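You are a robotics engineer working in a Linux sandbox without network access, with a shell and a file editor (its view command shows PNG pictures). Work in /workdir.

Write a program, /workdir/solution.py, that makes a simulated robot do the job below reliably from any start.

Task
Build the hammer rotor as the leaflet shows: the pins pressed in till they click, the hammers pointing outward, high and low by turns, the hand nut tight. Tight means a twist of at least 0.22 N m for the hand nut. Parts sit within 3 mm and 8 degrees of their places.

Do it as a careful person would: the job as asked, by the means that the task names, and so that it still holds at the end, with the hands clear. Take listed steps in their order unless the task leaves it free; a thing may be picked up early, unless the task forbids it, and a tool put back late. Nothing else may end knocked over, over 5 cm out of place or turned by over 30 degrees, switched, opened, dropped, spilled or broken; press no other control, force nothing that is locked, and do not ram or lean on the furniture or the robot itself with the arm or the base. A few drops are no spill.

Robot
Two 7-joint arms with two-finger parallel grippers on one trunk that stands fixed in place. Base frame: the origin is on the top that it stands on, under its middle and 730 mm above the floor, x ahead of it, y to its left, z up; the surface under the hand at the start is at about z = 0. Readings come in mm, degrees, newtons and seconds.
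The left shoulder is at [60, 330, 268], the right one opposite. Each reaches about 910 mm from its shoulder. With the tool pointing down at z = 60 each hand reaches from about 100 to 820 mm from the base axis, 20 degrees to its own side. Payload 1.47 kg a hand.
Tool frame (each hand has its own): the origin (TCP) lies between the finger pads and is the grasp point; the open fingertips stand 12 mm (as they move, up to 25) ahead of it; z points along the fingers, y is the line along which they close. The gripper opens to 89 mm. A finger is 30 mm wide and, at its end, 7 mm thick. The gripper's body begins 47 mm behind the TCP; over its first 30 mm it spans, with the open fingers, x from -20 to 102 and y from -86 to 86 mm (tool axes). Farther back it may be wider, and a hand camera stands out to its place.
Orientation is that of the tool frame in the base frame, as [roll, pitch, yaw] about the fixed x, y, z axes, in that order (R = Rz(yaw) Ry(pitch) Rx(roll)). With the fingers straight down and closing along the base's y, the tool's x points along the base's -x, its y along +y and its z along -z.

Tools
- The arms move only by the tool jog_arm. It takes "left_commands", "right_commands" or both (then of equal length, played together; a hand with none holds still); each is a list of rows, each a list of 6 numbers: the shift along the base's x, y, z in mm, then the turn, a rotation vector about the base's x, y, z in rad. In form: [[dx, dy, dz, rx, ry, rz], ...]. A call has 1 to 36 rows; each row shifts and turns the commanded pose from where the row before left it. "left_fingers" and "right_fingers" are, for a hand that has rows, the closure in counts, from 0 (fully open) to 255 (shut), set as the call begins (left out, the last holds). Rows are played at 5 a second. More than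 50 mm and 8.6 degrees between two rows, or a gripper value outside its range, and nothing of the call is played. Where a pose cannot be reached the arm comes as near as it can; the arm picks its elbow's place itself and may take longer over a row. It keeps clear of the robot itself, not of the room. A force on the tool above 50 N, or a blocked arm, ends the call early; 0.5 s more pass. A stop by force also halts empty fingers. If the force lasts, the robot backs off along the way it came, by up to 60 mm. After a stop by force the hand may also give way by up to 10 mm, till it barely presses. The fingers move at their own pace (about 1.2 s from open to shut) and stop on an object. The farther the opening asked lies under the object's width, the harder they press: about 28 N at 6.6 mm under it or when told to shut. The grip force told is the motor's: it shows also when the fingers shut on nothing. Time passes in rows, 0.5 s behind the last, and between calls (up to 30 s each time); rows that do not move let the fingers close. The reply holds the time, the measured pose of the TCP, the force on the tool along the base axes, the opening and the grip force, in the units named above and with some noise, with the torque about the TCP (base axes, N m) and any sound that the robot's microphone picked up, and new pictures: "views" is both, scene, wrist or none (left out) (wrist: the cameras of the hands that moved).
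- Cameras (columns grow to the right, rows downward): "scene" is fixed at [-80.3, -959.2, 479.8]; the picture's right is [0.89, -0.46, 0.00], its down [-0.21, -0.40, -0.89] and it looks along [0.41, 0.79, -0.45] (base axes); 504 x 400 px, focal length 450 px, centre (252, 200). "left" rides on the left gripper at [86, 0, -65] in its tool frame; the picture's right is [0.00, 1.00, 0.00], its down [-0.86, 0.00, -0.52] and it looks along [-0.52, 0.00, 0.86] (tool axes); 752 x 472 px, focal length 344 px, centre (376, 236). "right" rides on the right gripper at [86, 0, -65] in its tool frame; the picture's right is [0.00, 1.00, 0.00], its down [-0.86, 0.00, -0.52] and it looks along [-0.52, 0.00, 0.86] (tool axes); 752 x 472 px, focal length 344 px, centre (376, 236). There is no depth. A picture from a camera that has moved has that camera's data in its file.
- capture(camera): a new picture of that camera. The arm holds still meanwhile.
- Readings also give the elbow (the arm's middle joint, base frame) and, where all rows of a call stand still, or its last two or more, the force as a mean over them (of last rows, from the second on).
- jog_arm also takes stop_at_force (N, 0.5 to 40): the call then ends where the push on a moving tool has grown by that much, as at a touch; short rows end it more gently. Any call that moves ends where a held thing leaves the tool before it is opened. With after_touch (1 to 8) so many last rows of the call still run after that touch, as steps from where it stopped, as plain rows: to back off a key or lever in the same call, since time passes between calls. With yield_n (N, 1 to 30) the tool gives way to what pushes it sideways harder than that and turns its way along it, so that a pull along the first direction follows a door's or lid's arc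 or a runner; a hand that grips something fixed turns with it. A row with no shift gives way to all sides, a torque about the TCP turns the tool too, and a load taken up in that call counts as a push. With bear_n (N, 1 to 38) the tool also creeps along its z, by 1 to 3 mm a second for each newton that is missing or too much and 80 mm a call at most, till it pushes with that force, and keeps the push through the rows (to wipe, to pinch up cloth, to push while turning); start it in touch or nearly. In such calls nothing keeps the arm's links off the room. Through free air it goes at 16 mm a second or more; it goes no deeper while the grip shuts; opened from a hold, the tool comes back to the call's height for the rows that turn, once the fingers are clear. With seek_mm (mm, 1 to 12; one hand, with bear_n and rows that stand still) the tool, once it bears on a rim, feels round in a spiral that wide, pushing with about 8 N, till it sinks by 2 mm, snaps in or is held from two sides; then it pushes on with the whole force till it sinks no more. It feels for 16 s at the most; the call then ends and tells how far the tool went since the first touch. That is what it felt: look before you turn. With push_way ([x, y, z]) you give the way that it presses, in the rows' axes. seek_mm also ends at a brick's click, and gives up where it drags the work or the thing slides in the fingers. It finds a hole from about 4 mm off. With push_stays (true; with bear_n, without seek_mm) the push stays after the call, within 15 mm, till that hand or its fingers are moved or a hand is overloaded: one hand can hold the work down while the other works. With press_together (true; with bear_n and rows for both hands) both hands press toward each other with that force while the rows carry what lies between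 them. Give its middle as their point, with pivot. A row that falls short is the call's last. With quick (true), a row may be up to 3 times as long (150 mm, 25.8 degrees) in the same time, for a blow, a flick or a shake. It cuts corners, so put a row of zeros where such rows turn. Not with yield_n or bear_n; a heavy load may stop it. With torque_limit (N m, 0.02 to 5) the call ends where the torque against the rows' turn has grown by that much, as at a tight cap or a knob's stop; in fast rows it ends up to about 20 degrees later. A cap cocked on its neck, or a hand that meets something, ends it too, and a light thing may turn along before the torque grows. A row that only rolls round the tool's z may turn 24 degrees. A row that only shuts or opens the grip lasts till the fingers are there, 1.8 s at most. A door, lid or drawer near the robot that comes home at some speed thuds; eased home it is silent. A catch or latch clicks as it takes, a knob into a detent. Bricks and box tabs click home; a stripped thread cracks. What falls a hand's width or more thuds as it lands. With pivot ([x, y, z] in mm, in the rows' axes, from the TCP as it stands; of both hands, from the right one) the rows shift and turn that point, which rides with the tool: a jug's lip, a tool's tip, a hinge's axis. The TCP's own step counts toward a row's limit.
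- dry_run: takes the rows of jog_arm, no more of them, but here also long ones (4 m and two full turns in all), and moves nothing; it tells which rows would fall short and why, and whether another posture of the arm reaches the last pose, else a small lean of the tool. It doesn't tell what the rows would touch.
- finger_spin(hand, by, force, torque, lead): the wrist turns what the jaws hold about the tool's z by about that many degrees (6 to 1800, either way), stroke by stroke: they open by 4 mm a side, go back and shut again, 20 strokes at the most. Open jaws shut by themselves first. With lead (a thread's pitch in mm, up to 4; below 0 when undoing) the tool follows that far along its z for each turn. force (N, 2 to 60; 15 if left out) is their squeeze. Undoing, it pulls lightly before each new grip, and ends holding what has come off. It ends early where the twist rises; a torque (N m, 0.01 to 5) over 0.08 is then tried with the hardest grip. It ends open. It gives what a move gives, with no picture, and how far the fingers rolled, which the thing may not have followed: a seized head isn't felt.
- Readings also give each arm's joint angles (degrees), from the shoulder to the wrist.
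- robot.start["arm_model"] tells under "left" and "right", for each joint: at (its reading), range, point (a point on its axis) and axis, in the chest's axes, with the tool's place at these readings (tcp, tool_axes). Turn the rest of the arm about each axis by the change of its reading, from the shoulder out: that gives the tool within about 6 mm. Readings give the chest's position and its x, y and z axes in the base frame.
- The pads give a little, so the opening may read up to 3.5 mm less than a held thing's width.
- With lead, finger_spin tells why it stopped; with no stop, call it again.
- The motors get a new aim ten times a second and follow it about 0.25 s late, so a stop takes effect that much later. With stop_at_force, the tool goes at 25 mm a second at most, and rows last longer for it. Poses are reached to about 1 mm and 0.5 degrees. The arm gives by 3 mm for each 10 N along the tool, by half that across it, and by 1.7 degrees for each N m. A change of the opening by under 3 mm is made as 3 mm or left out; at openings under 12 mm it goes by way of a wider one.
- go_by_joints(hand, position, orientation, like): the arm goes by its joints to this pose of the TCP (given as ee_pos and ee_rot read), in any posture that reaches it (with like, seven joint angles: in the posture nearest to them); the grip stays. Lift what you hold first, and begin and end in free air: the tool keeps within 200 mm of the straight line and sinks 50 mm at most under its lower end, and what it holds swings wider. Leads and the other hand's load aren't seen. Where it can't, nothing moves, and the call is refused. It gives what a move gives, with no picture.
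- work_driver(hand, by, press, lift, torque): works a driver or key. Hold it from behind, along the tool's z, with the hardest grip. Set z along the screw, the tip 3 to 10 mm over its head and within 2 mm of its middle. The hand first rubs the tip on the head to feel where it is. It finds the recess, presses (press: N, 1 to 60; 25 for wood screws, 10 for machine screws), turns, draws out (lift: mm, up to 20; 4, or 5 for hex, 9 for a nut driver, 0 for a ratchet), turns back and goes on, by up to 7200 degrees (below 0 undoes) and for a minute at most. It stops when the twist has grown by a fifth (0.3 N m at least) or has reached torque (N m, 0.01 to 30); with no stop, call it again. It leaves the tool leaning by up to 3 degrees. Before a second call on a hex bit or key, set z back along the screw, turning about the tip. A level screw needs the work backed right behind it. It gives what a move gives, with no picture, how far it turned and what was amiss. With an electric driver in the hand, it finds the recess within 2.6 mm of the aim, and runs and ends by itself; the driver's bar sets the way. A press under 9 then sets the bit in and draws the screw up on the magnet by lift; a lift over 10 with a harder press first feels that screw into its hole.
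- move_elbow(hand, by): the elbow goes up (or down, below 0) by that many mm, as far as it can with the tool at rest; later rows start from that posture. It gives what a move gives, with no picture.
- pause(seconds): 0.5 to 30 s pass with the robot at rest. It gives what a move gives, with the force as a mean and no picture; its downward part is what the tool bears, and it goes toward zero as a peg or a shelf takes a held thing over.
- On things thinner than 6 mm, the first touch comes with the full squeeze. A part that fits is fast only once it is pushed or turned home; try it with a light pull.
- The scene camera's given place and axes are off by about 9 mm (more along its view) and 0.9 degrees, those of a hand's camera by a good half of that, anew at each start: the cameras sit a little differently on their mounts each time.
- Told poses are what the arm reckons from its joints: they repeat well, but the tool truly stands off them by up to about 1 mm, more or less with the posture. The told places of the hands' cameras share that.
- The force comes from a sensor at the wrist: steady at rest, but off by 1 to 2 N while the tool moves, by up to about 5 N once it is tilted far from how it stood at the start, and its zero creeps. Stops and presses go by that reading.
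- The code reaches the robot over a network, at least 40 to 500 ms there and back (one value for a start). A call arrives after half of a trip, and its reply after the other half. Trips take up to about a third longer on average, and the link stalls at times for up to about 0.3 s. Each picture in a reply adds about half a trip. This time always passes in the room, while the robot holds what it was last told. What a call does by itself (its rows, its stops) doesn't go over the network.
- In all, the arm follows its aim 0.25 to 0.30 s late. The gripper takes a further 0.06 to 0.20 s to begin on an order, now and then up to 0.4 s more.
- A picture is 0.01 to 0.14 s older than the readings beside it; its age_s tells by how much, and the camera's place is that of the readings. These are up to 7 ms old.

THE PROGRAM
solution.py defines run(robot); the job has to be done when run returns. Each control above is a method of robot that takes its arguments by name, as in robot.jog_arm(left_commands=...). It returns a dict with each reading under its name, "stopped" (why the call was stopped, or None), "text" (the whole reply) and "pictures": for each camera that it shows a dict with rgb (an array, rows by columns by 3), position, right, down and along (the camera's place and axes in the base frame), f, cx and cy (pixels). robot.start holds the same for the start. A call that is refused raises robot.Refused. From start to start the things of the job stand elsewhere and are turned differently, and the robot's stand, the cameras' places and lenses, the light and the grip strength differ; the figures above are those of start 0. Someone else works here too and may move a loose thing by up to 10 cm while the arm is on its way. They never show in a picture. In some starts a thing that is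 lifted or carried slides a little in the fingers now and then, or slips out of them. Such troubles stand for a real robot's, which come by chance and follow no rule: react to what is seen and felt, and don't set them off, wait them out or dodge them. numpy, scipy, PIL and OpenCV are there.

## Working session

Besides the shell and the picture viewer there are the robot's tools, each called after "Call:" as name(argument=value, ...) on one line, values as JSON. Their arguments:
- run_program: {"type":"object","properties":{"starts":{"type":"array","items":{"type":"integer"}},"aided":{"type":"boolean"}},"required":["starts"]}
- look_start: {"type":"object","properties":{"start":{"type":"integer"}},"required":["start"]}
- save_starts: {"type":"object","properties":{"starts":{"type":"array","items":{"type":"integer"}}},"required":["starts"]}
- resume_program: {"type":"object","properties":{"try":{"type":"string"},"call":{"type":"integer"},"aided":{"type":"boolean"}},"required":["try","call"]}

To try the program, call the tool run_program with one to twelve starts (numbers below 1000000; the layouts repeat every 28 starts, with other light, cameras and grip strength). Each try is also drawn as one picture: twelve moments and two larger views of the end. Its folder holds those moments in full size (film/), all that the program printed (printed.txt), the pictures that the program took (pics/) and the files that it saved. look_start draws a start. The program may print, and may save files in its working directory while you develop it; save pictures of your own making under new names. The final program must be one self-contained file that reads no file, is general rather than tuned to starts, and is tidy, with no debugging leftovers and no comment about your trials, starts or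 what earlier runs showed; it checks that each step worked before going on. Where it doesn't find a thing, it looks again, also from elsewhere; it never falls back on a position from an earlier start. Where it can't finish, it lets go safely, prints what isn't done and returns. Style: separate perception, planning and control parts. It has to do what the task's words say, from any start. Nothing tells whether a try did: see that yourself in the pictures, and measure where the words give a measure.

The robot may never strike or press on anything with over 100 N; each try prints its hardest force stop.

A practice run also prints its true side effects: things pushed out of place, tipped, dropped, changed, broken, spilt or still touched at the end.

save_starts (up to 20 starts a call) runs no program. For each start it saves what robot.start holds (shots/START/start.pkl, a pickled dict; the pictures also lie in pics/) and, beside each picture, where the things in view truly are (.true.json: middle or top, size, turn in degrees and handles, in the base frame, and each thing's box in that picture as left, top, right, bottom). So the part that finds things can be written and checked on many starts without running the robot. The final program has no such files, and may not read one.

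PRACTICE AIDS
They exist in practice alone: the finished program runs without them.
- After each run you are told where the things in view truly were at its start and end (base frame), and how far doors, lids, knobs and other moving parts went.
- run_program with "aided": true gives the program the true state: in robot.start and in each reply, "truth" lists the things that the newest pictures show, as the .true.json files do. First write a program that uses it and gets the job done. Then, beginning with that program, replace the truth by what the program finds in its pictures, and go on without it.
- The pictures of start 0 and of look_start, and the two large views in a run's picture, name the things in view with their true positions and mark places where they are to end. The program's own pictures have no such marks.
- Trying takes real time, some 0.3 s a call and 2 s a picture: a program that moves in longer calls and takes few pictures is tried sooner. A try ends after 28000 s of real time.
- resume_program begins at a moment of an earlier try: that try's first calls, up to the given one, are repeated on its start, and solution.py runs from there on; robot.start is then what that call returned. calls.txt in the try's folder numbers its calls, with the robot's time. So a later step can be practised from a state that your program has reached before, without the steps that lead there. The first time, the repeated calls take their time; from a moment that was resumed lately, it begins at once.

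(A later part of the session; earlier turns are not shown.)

View /workdir/v/a.png

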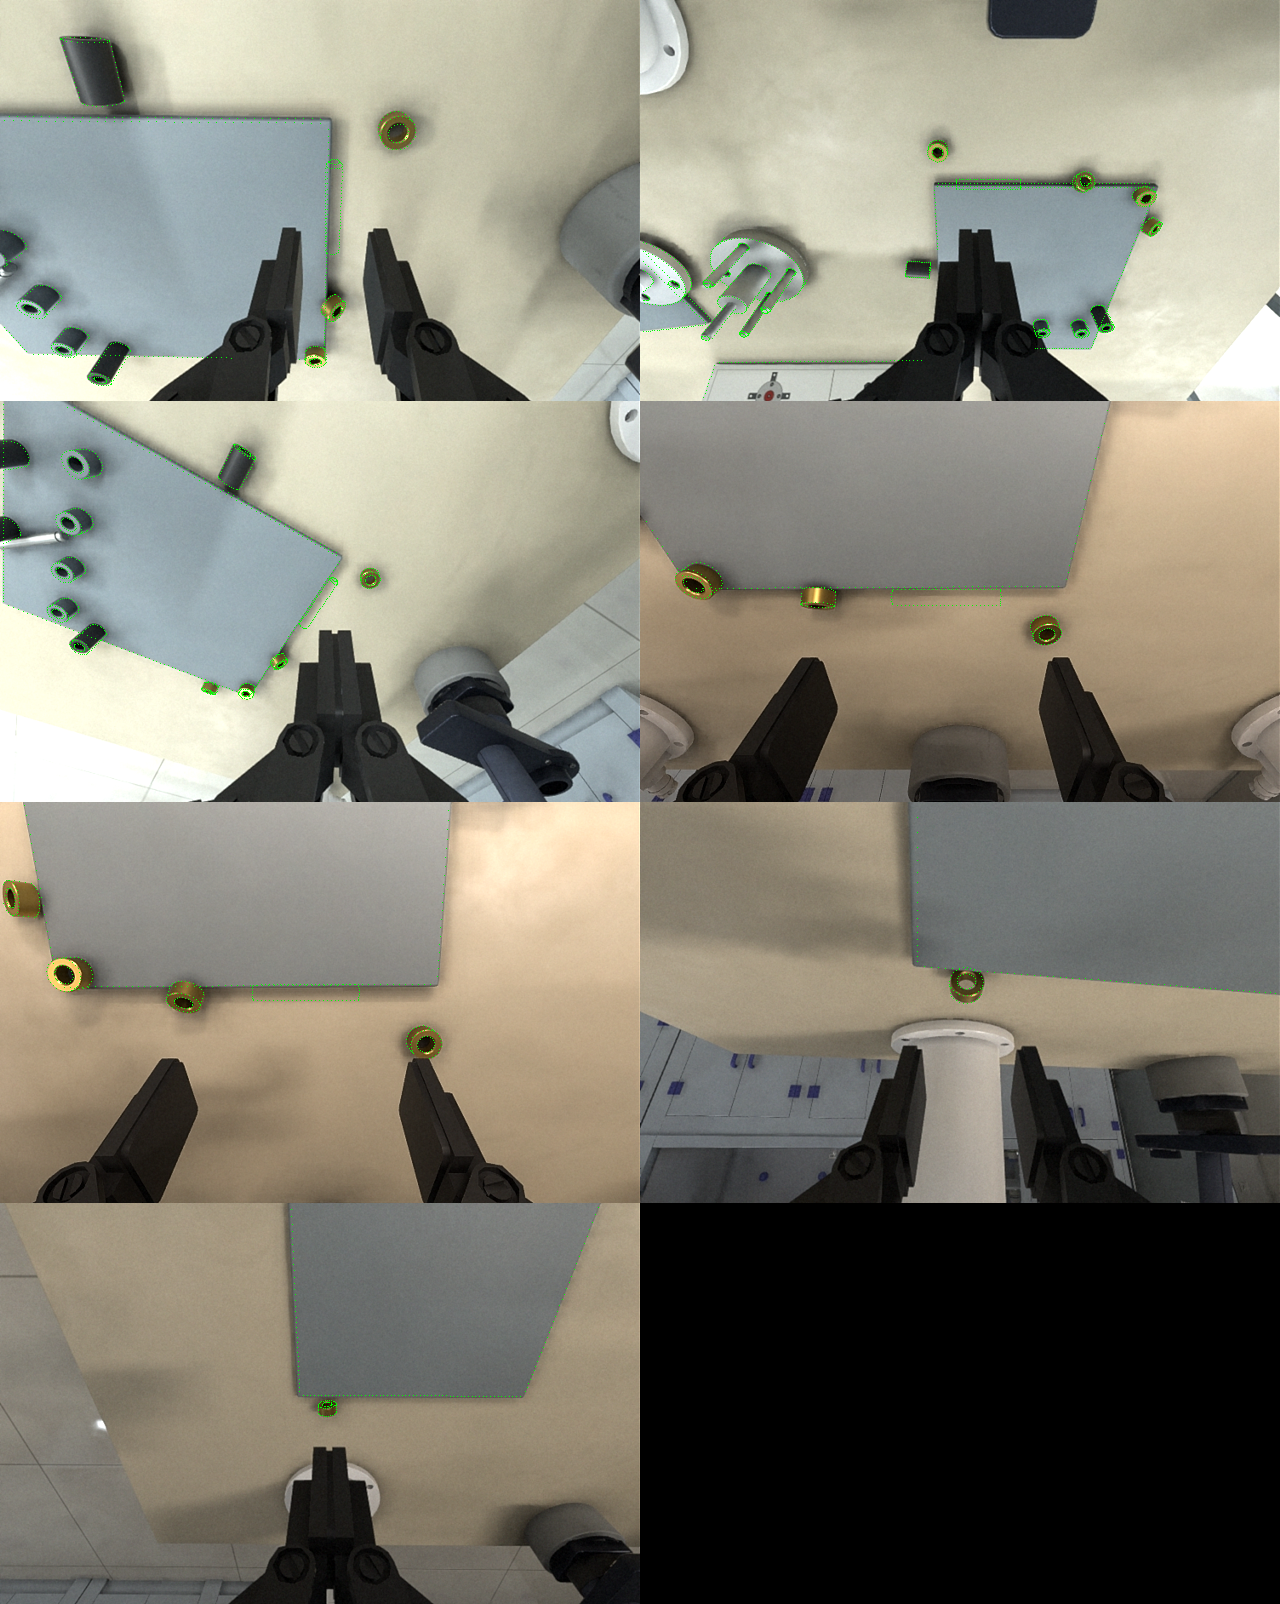

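```bash
cd /workdir && wc -l src/* && cat src/00_head* src/10_geometry* src/15_shapes*
```

```text
   16 src/00_head.py
  288 src/10_geometry.py
   77 src/15_shapes.py
  248 src/20_perception.py
  307 src/25_find.py
  522 src/30_planning.py
  245 src/40_control.py
  348 src/50_job.py
 2051 total
"""Builds the hammer rotor of the leaflet with two arms.

Order of work: pins, lower spacers, hammers, upper spacers, disc, washer, hand nut.
The file has five parts: geometry, perception, planning, control and the job itself.
Lengths are in mm, forces in N and angles in degrees, rotation vectors in rad.
"""
import itertools
import math
from contextlib import suppress
from dataclasses import dataclass, field, replace
from functools import cache, cached_property

import cv2
import numpy as np
from scipy.spatial.transform import Rotation

# ======================================================================================
# Geometry: frames, solids and the shapes of the things
# ======================================================================================

UP = np.array([0.0, 0.0, 1.0])
FINGERS_DOWN = np.diag([-1.0, 1.0, -1.0])


def turn(rotvec):
    """Rotation matrix of a rotation vector."""
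    return cv2.Rodrigues(np.asarray(rotvec, float).reshape(3, 1))[0]


def rotvec_of(matrix):
    return Rotation.from_matrix(matrix).as_rotvec()


def about_x(angle):
    return turn([math.radians(angle), 0, 0])


def about_y(angle):
    return turn([0, math.radians(angle), 0])


def about_z(angle):
    return turn([0, 0, math.radians(angle)])


def length(vector):
    return float(np.linalg.norm(vector))


def unit(vector):
    return np.asarray(vector, float) / max(length(vector), 1e-12)


def heading(vector):
    return math.degrees(math.atan2(vector[1], vector[0]))


def level(angle):
    """Horizontal unit vector with that heading."""
    return np.array([math.cos(math.radians(angle)), math.sin(math.radians(angle)), 0.0])


def wrap(angle, period=360.0):
    return (angle + period / 2) % period - period / 2


def swing(a, b):
    """Rotation vector of the shortest turn from direction a to direction b."""
    axis = np.cross(a, b)
    return unit(axis) * math.atan2(length(axis), a @ b)


@dataclass(frozen=True, eq=False)
class Pose:
    p: np.ndarray
    R: np.ndarray

    def __matmul__(self, other):
        return Pose(self.p + self.R @ other.p, self.R @ other.R)

    def inverse(self):
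        return Pose(-self.R.T @ self.p, self.R.T)

    def out(self, points):
        """From this frame to its parent."""
        return np.asarray(points, float) @ self.R.T + self.p

    def into(self, points):
        """From the parent to this frame."""
        return (np.asarray(points, float) - self.p) @ self.R

    def shifted(self, shift):
        return Pose(self.p + shift, self.R)

    def raised(self, dz):
        return self.shifted(dz * UP)

    def at_height(self, z):
        return self.raised(z - self.p[2])

    def twisted(self, twist):
        """Shifted by twist[:3] and turned about its own origin by twist[3:]."""
        return Pose(self.p + twist[:3], turn(twist[3:]) @ self.R)

    @property
    def yaw(self):
        return heading(self.R[:, 0])

    @property
    def tilt(self):
        return math.degrees(math.acos(min(1.0, abs(self.R[2, 2]))))


def upright(x, y, z, yaw=0.0):
    return Pose(np.array([x, y, z], float), about_z(yaw))


def circle(radius, count):
    """Points of a level circle about the origin, with their outward normals and tangents."""
    angle = (np.arange(count) + 0.5) * 2 * np.pi / count
    normal = np.stack([np.cos(angle), np.sin(angle), np.zeros(count)], 1)
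    return radius * normal, normal, np.cross(UP, normal)


def slab_span(start, step, low, high):
    """Range of t in which start + t * step lies between low and high."""
    step = np.where(np.abs(step) < 1e-9, 1e-9, step)
    a, b = (low - start) / step, (high - start) / step
    return np.minimum(a, b), np.maximum(a, b)


class Cylinder:
    """Solid cylinder along z; rims tells whether its lower and upper rim show (None: no edge shows)."""

    def __init__(self, radius, z0, z1, x=0.0, y=0.0, rims=(True, True)):
        self.radius, self.z0, self.z1, self.rims = radius, z0, z1, rims
        self.foot = np.array([x, y, 0.0])
        self.rim = circle(radius, int(12 + 1.6 * radius))
        self.heights = np.linspace(z0, z1, int((z1 - z0) / 2.5) + 2)[1:-1, None] * UP

    def edges(self, eye):
        """Yields (points, tangents) of the edges that face the eye."""
        if self.rims is None:
            return
        points, normal, tangent = self.rim
        offset = eye - self.foot
        facing = normal @ offset > self.radius
        for shown, z, cap in zip(self.rims, (self.z0, self.z1), (eye[2] < self.z0, eye[2] > self.z1)):
            if shown:
                keep = facing | cap
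                yield points[keep] + self.foot + z * UP, tangent[keep]
        distance = math.hypot(offset[0], offset[1])
        if distance > 1.5 * self.radius:
            spread = math.degrees(math.acos(self.radius / distance))
            for side in (-spread, spread):
                line = self.foot + self.radius * level(heading(offset) + side) + self.heights
                yield line, np.broadcast_to(UP, line.shape)

    def hides(self, points, eye, slack=0.5):
        start, step = points - self.foot, eye - points
        a = step[:, 0] ** 2 + step[:, 1] ** 2 + 1e-9
        b = start[:, 0] * step[:, 0] + start[:, 1] * step[:, 1]
        c = start[:, 0] ** 2 + start[:, 1] ** 2 - (self.radius - slack) ** 2
        root = np.sqrt(np.maximum(b * b - a * c, 0))
        enter, leave = slab_span(start[:, 2], step[:, 2], self.z0 + slack, self.z1 - slack)
        return np.maximum(np.maximum(enter, (-b - root) / a), 0) < np.minimum(np.minimum(leave, (root - b) / a), 1)

    def distance(self, points):
        radial = np.hypot(points[..., 0] - self.foot[0], points[..., 1] - self.foot[1]) - self.radius
        axial = np.maximum(self.z0 - points[..., 2], points[..., 2] - self.z1)
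        return np.hypot(np.maximum(radial, 0), np.maximum(axial, 0)) + np.minimum(np.maximum(radial, axial), 0)

    def surface(self):
        heights = np.linspace(self.z0, self.z1, int((self.z1 - self.z0) / 12) + 2)
        return np.vstack([self.rim[0][::3] + self.foot + z * UP for z in heights])


class Block:
    """Solid box between two corners."""

    def __init__(self, low, high):
        self.low, self.high = np.array(low, float), np.array(high, float)
        self.lines = []
        for along in range(3):
            across = [k for k in range(3) if k != along]
            count = min(int((self.high[along] - self.low[along]) / 2.5), 60)
            for sides in itertools.product((0, 1), repeat=2):
                line = np.zeros((count + 2, 3))
                line[:, along] = np.linspace(self.low[along], self.high[along], count + 2)
                for k, side in zip(across, sides):
                    line[:, k] = self.high[k] if side else self.low[k]
                self.lines.append((along, across, sides, line))

    def edges(self, eye):
        """Yields the level edges that face the eye; upright ones are short and rounded."""
        seen = (eye < self.low, eye > self.high)
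        for along, across, sides, line in self.lines:
            if along != 2 and any(seen[side][k] for k, side in zip(across, sides)):
                yield line[1:-1], np.broadcast_to(np.eye(3)[along], line[1:-1].shape)

    def hides(self, points, eye, slack=0.5):
        enter, leave = slab_span(points, eye - points, self.low + slack, self.high - slack)
        return np.maximum(enter.max(1), 0) < np.minimum(leave.min(1), 1)

    def distance(self, points):
        beyond = np.maximum(self.low - points, points - self.high)
        return np.linalg.norm(np.maximum(beyond, 0), axis=-1) + np.minimum(beyond.max(-1), 0)

    def surface(self):
        return np.vstack([np.vstack([line[::3], line[-1:]]) for *_, line in self.lines])


class Ring:
    """Circular edge in a face that looks up (facing 1) or down (-1), such as the mouth of a bore."""

    def __init__(self, radius, z, facing=1, x=0.0, y=0.0):
        self.radius, self.facing = radius, facing
        self.centre = np.array([x, y, z], float)
        points, _, self.tangent = circle(radius, int(12 + 1.6 * radius))
        self.points = points + self.centre

    def edges(self, eye):
        if unit(eye - self.centre)[2] * self.facing > 0.2:
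            yield self.points, self.tangent


class Shape:
    """Solids and rings of one kind of thing, in its own frame."""

    def __init__(self, name, solids, rings=()):
        self.name, self.solids, self.rings = name, list(solids), list(rings)
        self.surface = np.vstack([solid.surface() for solid in self.solids])
        self.bottom, self.top = self.surface[:, 2].min(), self.surface[:, 2].max()
        self.extent = np.linalg.norm(self.surface, axis=1).max()

    def hides(self, points, eye):
        return np.any([solid.hides(points, eye) for solid in self.solids], axis=0)

    def edges(self, eye):
        pieces = [piece for item in self.solids + self.rings for piece in item.edges(eye)]
        if not pieces:
            return np.zeros((0, 3)), np.zeros((0, 3))
        points, tangents = (np.vstack(column) for column in zip(*pieces))
        keep = ~self.hides(points, eye) if len(self.solids) > 1 else slice(None)
        return points[keep], tangents[keep]

    def distance(self, points):
        return np.min([solid.distance(points) for solid in self.solids], axis=0)


@dataclass(eq=False)
class Thing:
    shape: Shape
    pose: Pose

    def distance(self, points):
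        return self.shape.distance(self.pose.into(points))

    def surface(self):
        return self.pose.out(self.shape.surface)

    def hides(self, points, eye):
        return self.shape.hides(self.pose.into(points), self.pose.into(eye))


class Group:
    """Things that keep their places to each other; serves as one shape."""

    def __init__(self, name, members):
        self.name, self.members = name, list(members)
        self.surface = np.vstack([member.surface() for member in self.members])
        self.extent = np.linalg.norm(self.surface, axis=1).max()

    def hides(self, points, eye):
        return np.any([member.hides(points, eye) for member in self.members], axis=0)

    def edges(self, eye):
        points, tangents = [], []
        for member in self.members:
            local, tangent = member.shape.edges(member.pose.into(eye))
            points.append(member.pose.out(local))
            tangents.append(tangent @ member.pose.R.T)
        points, tangents = np.vstack(points), np.vstack(tangents)
        keep = ~self.hides(points, eye)
        return points[keep], tangents[keep]

    def distance(self, points):
        return np.min([member.distance(points) for member in self.members], axis=0)


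def gap(thing, others, far=20.0):
    """Least distance between a thing and the others, up to far."""
    points, least = thing.surface(), far
    middle = (points.min(0) + points.max(0)) / 2
    radius = np.linalg.norm(points - middle, axis=1).max()
    for other in others:
        reach = other.shape.extent + far
        if length(other.pose.p - middle) > reach + radius or thing.distance(other.pose.p) > reach:
            continue
        near = points[np.linalg.norm(points - other.pose.p, axis=1) < reach]
        least = min(least, thing.distance(other.surface()).min(), other.distance(near).min(initial=far))
    return least


def mouths(radius, half_height, x=0.0):
    return [Ring(radius, side * half_height, side, x) for side in (1, -1)]


PIN_CIRCLE = 42.0
FLANGE_TOP = 18.0
BOSS_TOP = 67.0
SHAFT_TOP = 106.6
BOARD_TOP = 8.0
RAIL_TOP = 15.0
HAMMER_HOLE = 18.0
HOLES = [PIN_CIRCLE * level(90 * k) for k in range(4)]
SOCKET_PLACES = [(84.0, y) for y in (-84.0, -28.0, 28.0, 84.0)]

# The hub and the boards have their origin on the table, the loose parts in their middle.
HUB = Shape("rotor hub",
            [Cylinder(55, 0, FLANGE_TOP, rims=(False, True)), Cylinder(15, FLANGE_TOP, BOSS_TOP),
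             Cylinder(5, BOSS_TOP, SHAFT_TOP, rims=(False, False))],
            [Ring(6.0, FLANGE_TOP, 1, x, y) for x, y, _ in HOLES] + [Ring(3.8, SHAFT_TOP)])
FLANGE = Shape("flange", HUB.solids[:1])
SPINDLE = Shape("spindle", HUB.solids[1:])
PIN = Shape("pin", [Cylinder(4.9, -32.8, 32.8), Cylinder(3.3, -35, 35, rims=None)], mouths(3.3, 35))
LONG = Shape("long spacer", [Cylinder(9.75, -14.6, 14.6), Cylinder(9, -15, 15, rims=None)], mouths(5.4, 14.6))
SHORT = Shape("short spacer", [Cylinder(9.75, -4.6, 4.6), Cylinder(9, -5, 5, rims=None)], mouths(5.4, 4.6))
HAMMER = Shape("hammer", [Block((-29, -11, -4), (29, 11, 4))],
               mouths(5.8, 4, HAMMER_HOLE) + mouths(5.8, 4, -HAMMER_HOLE))
DISC = Shape("rotor disc", [Cylinder(17.7, -2, 12), Cylinder(55, -12, -2)],
             [Ring(5.5, 12)] + [Ring(6.7, -2, 1, x, y) for x, y, _ in HOLES])
WASHER = Shape("washer", [Cylinder(16.8, -2, 2)], mouths(5.6, 2))
NUT = Shape("hand nut", [Cylinder(19.9, -3, 8), Cylinder(13, -8, -3, rims=None)], [Ring(5.1, 8)])
PART_COUNTS = {DISC: 1, HAMMER: 4, WASHER: 1, NUT: 1, PIN: 4, SHORT: 4, LONG: 4}

BOARD = Shape("board", [Block((-148, -118, 0), (148, 118, BOARD_TOP))])
SOCKETS = Shape("sockets", [Cylinder(10.5, BOARD_TOP, 23.8, x, y) for x, y in SOCKET_PLACES],
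                [Ring(6.1, 23.8, 1, x, y) for x, y in SOCKET_PLACES])
RAILS = Shape("rails", [Block((x - 3, -108, BOARD_TOP), (x + 3, 108, RAIL_TOP)) for x in (-107.5, -72.5)])
PEDESTAL = Shape("pedestal", [Cylinder(12, BOARD_TOP, RAIL_TOP, 20, -70)])

# The leaflet's x runs up its face from the middle of its foot; the stand lies behind that face.
LEAFLET_WIDTH, LEAFLET_SLOPE = 414.0, 61.0
SHEET = Shape("sheet", [Block((0, -LEAFLET_WIDTH / 2, -1), (308, LEAFLET_WIDTH / 2, 0))])
LEAFLET = Shape("leaflet", [Block((0, -LEAFLET_WIDTH / 2, -180), (310, LEAFLET_WIDTH / 2, 0))])

ARM_FOOT = Shape("arm foot", [Cylinder(65, 0, 16), Cylinder(50, 16, 170), Cylinder(72, 170, 330)])
TRUNK = Shape("trunk", [Cylinder(58, 0, 130), Cylinder(35, 130, 600, x=-20)])
HAND_CAMERA = np.array([86.0, 0.0, -65.0])
PAD_HALF_WIDTH = 15.5
WIDEST = 89.0


def fingertip(opening):
    """How far the fingertips stand ahead of the TCP at that opening."""
    return float(np.interp(opening, [0, 8, 19, 33, 47, 68, 89], [24.6, 25.0, 25.2, 24.7, 23.3, 19.4, 12.6]))


def finger_shape(opening, margin=0.0):
    tip, inner = fingertip(opening), opening / 2
    solids = []
    for side in (1, -1):
        for half_width, thickness, back, front in ((PAD_HALF_WIDTH, 7, tip - 60, tip), (11, 15, tip - 75, tip - 8)):
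            y0, y1 = sorted((side * inner, side * (inner + thickness)))
            solids.append(Block(np.array([-half_width, y0, back]) - margin, np.array([half_width, y1, front]) + margin))
    return Shape("fingers", solids)


@cache
def gripper_shape(opening):
    """Fingers, knuckles, body, camera and its bracket, in the tool frame."""
    knuckle, root, inner = 54 + 0.4 * opening, fingertip(opening) - 40, opening / 2
    links = [Block((-16, min(side * near, side * far), back), (16, max(side * near, side * far), front))
             for near, far, back, front in ((inner, inner + 22, root - 14, root), (min(inner, 10), knuckle, -90, root - 14))
             for side in (1, -1)]
    return Shape("gripper", finger_shape(opening).solids + links + [
        Block((-29, -56, -80), (29, 56, -47)), Block((-39, -56, -200), (39, 56, -80)),
        Block((68, -17, -95), (110, 17, -52)), Block((29, -7, -130), (85, 7, -80))])
```

```bash
cd /workdir && cat src/20_perception*
```

```text
# ======================================================================================
# Perception: cameras, fitting shapes to the edges in pictures, finding things
# ======================================================================================

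def edge_directions(image, grain=None):
    """Doubled-angle gradient directions, near 1 long on edges and near 0 on grain; and that grain."""
    gx = cv2.Sobel(image, cv2.CV_32F, 1, 0, scale=1 / 8)
    gy = cv2.Sobel(image, cv2.CV_32F, 0, 1, scale=1 / 8)
    xx, yy, xy = (cv2.transform(product, np.ones((1, 3))) for product in (gx * gx, gy * gy, gx * gy))
    grain = grain or max(math.sqrt(np.percentile((xx + yy)[::3, ::3], 35)), 0.004)
    norm = xx + yy + (2.5 * grain) ** 2
    return cv2.merge([(xx - yy) / norm, 2 * xy / norm]), grain


class Mount:
    """How a hand camera truly differs from its told place: a shift and a turn in its own axes."""

    def __init__(self):
        self.error = upright(0, 0, 0)
        self.known = False


class View:
    """One picture of a hand camera, with the pose and the opening of that hand."""

    def __init__(self, picture, mount, tool, opening):
        self.told = Pose(np.array(picture["position"], float), Rotation.from_matrix(
            np.column_stack([picture["right"], picture["down"], picture["along"]])).as_matrix())
        self.focal, self.centre = picture["f"], np.array([picture["cx"], picture["cy"]]) - 0.5
        self.mount, self.tool, self.opening = mount, tool, opening
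        self.fingers = Thing(finger_shape(opening), tool)
        self.rgb = np.asarray(picture["rgb"])[..., :3]
        self.size = np.array(self.rgb.shape[1::-1])
        logs = np.log(cv2.GaussianBlur(self.rgb.astype(np.float32), (0, 0), 0.8) + 25)
        red, green, blue = cv2.split(logs)
        self.tones = cv2.merge([(red + green + blue) / 3, (red - blue) * 0.7, (green - (red + blue) / 2) * 0.7])
        self.direction, self.grain = edge_directions(self.tones)

    @property
    def camera(self):
        return self.told @ self.mount.error

    def project(self, points):
        local = self.camera.into(points)
        return self.centre + self.focal * local[..., :2] / np.maximum(local[..., 2:], 1.0)

    def ray(self, pixels):
        """Directions in the base frame in which those pixels look."""
        plane = (np.asarray(pixels, float) - self.centre) / self.focal
        return np.concatenate([plane, np.ones_like(plane[..., :1])], -1) @ self.camera.R.T

    def on_level(self, pixels, z):
        """Points at height z that those pixels show."""
        ray, eye = self.ray(pixels), self.camera.p
        return eye + ray * ((z - eye[2]) / np.minimum(ray[..., 2:], -1e-3))

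    def inside(self, pixels, border=3):
        return np.all((pixels >= border) & (pixels < self.size - 1 - border), axis=-1)

    def silhouette(self, thing):
        """Mask of the pixels that the thing covers."""
        mask = np.zeros(self.rgb.shape[:2], np.uint8)
        for solid in thing.shape.solids:
            points = thing.pose.out(solid.surface())
            points = points[self.camera.into(points)[:, 2] > 10]
            if len(points) > 2:
                cv2.fillConvexPoly(mask, cv2.convexHull(self.project(points).round().astype(np.int32)), 1)
        return mask > 0

    def free_of_fingers(self):
        return ~self.silhouette(Thing(finger_shape(self.opening, 2.5 if self.mount.known else 9), self.tool))

    @cached_property
    def colours(self):
        """Lightness, warmth and greenness as logarithms, with the table top at zero."""
        red, green, blue = cv2.split(np.log(cv2.GaussianBlur(self.rgb.astype(np.float32), (0, 0), 1.0) + 4))
        colours = cv2.merge([(red + green + blue) / 3, red - blue, green - (red + blue) / 2])
        seen = colours[::3, ::3][self.free_of_fingers()[::3, ::3]]
        seen = seen[seen[:, 0] > np.median(seen[:, 0]) - 0.6]
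        low, high = np.percentile(seen[:, 1], [72, 92])
        return colours - np.median(seen[(seen[:, 1] >= low) & (seen[:, 1] <= high)], 0)

    def outline(self, shape, pose, blockers=()):
        """Visible edge points of a shape: in its own frame, as pixels, and their normals in the picture."""
        eye = self.camera.p
        local, tangent = shape.edges(pose.into(eye))
        points = pose.out(local)
        pixels, ahead = self.project(np.stack([points, pose.out(local + 0.5 * tangent)]))
        keep = self.inside(pixels)
        sight = pose.p - eye
        for other in (self.fingers, *blockers):
            along = np.clip((other.pose.p - eye) @ sight / (sight @ sight), 0, 1)
            if keep.any() and length(eye + along * sight - other.pose.p) < other.shape.extent + shape.extent:
                keep &= ~other.hides(points, eye)
        step = (ahead - pixels)[keep]
        normals = step[:, ::-1] * [1, -1] / np.maximum(np.linalg.norm(step, axis=1, keepdims=True), 1e-9)
        return local[keep], pixels[keep], normals


def sample(image, pixels):
    """Bilinear samples of an image at a two-dimensional array of pixels."""
    return cv2.remap(image, pixels.astype(np.float32), None, cv2.INTER_LINEAR, borderMode=cv2.BORDER_REPLICATE)


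def agreement(view, pixels, normals):
    """From -1 to 1: how well the picture's edges at those pixels run across those normals."""
    double = np.stack([normals[:, 0] ** 2 - normals[:, 1] ** 2, 2 * normals[:, 0] * normals[:, 1]], 1)
    return (sample(view.direction, pixels) * double).sum(-1)


@dataclass
class Matches:
    """Edge points of a shape and where one view shows them."""
    view: View
    local: np.ndarray
    normals: np.ndarray
    found: np.ndarray
    weights: np.ndarray

    def misses(self, pose):
        return ((self.view.project(pose.out(self.local)) - self.found) * self.normals).sum(1)


def match(view, shape, pose, reach, blockers=()):
    """Looks for an edge within reach pixels of each visible edge point of the shape."""
    local, pixels, normals = view.outline(shape, pose, blockers)
    if len(local) < 6:
        return None
    offsets = np.arange(-reach - 1, reach + 1.01, 0.5)
    profile = sample(view.tones, pixels[:, None] + offsets[:, None] * normals[:, None])
    slope = np.linalg.norm(profile[:, 2:] - profile[:, :-2], axis=2)
    left, middle, right, offsets = slope[:, :-2], slope[:, 1:-1], slope[:, 2:], offsets[2:-2]
    aligned = np.maximum(agreement(view, pixels + offsets[:, None, None] * normals, normals).T, 0)
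    merit = ((middle >= left) & (middle > right)) * np.sqrt(middle) * aligned * np.exp(-(offsets / reach) ** 2)
    best = (np.arange(len(local)), merit.argmax(1))
    bend = np.minimum(left[best] - 2 * middle[best] + right[best], -1e-9)
    offset = offsets[best[1]] + np.clip(0.25 * (left[best] - right[best]) / bend, -0.3, 0.3)
    return Matches(view, local, normals, pixels + offset[:, None] * normals, aligned[best] * (merit[best] > 0))


def solve(misses, weights, start, scale, rounds=3):
    """Robust Gauss-Newton fit; the unknowns are scaled to a prior of mean 0 and spread 1."""
    x = np.array(start, float)
    for _ in range(rounds):
        miss = misses(x)
        slopes = np.stack([(misses(x + step) - miss) / 1e-3 for step in 1e-3 * np.eye(len(x))], 1)
        trust = weights / (1 + (miss / scale) ** 2) ** 2
        x -= np.linalg.solve(slopes.T @ (slopes * trust[:, None]) + np.eye(len(x)), slopes.T @ (trust * miss) + x)
    return x


def freedom(shift=(0, 0, 0), tilt=(0, 0, 0), axes=np.eye(3)):
    """The ways in which a fit may move a shape: the spreads along and about the given axes."""
    basis = np.kron(np.eye(2), axes) * np.concatenate([shift, np.radians(tilt)])
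    return basis[:, np.any(basis != 0, axis=0)]


@dataclass
class Fit:
    pose: Pose
    quality: float = 0.0
    points: int = 0


def judge(views, shape, pose, blockers=()):
    """Quality, from 0 to 1, with which the views show the shape at that pose."""
    matches = [m for view in views if (m := match(view, shape, pose, 2.0, blockers))]
    if not matches:
        return Fit(pose)
    hits = np.concatenate([m.weights * np.exp(-0.5 * (m.misses(pose) / 0.9) ** 2) for m in matches])
    return Fit(pose, float(hits.mean()), len(hits))


def refine(views, shape, start, basis, blockers=(), reaches=(4, 2.5, 1.5)):
    """Moves the shape, as far as the basis allows, until its edges lie on those in the views."""
    x = np.zeros(basis.shape[1])
    for reach in reaches:
        matches = [m for view in views if (m := match(view, shape, start.twisted(basis @ x), reach, blockers))]
        if not matches:
            return Fit(start)

        def misses(x, matches=matches):
            pose = start.twisted(basis @ x)
            return np.concatenate([m.misses(pose) for m in matches])

        x = solve(misses, np.concatenate([m.weights for m in matches]), x, 0.8 * reach)
    return judge(views, shape, start.twisted(basis @ x), blockers)


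def grid(radius, step, first=(1, 0, 0), second=(0, 1, 0)):
    """Shifts that fill a disc in the plane of two directions."""
    ticks = step * np.arange(-int(radius / step), int(radius / step) + 1)
    a, b = (part.ravel() for part in np.meshgrid(ticks, ticks))
    keep = np.hypot(a, b) <= radius
    return np.outer(a[keep], first) + np.outer(b[keep], second)


def slide(views, shape, pose, shifts, blockers=()):
    """Tries the shape at each of the shifts; returns the best score and its pose."""
    total, count = np.zeros(len(shifts)), 0
    for view in views:
        local, _, normals = view.outline(shape, pose, blockers)
        thin = len(local) // 120 + 1
        if len(local) >= 6:
            pixels = view.project(pose.out(local[::thin]) + shifts[:, None])
            total += (agreement(view, pixels, normals[::thin]) * view.inside(pixels)).sum(1)
            count += pixels.shape[1]
    best = total.argmax()
    return total[best] / (count + 10), pose.shifted(shifts[best])


def best_slide(views, shape, poses, shifts, blockers=()):
    """The one of the poses, with the one of the shifts, at which the views show the shape best."""
    return max((slide(views, shape, pose, shifts, blockers) for pose in poses), key=lambda tried: tried[0])[1]


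def hub_in_view(view, guess, radius=24):
    """The hub as one view shows it, left free to make up for the errors of that camera's mount."""
    pose = best_slide([view], HUB, [guess.raised(dz) for dz in (-10, -5, 0, 5, 10)], grid(radius, 1.2))
    return refine([view], HUB, pose, freedom((10, 10, 10), (2, 2, 5)), reaches=(6, 4, 2.5, 1.5))


def calibrate(views, guess):
    """Sets the mount of one camera from its views of the bare hub; returns the hub's pose or None."""
    mount = views[0].mount
    fits = [hub_in_view(view, guess) for view in views]
    if min(fit.quality for fit in fits) < 0.45:
        return None
    matches = [match(view, HUB, fit.pose, 1.5) for view, fit in zip(views, fits)]
    weights = np.concatenate([m.weights for m in matches])
    before, mount_basis, hub_basis = mount.error, freedom((8, 8, 8), (1, 1, 1)), freedom((20, 20, 0), (0, 0, 10))

    def misses(x):
        mount.error, hub = before.twisted(mount_basis @ x[:6]), guess.twisted(hub_basis @ x[6:9])
        return np.concatenate([m.misses(hub.shifted(0.05 * play)) for m, play in zip(matches, x[9:].reshape(-1, 3))])

    x = np.zeros(9 + 3 * len(views))
    for scale in (40, 4, 1.2):
        x = solve(misses, weights, x, scale)
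    misses(x)
    hub = guess.twisted(hub_basis @ x[6:9])
    if max(np.median(np.abs(m.misses(hub))) for m in matches) > 1.2:
        mount.error = before
        return None
    mount.known = True
    return hub
```

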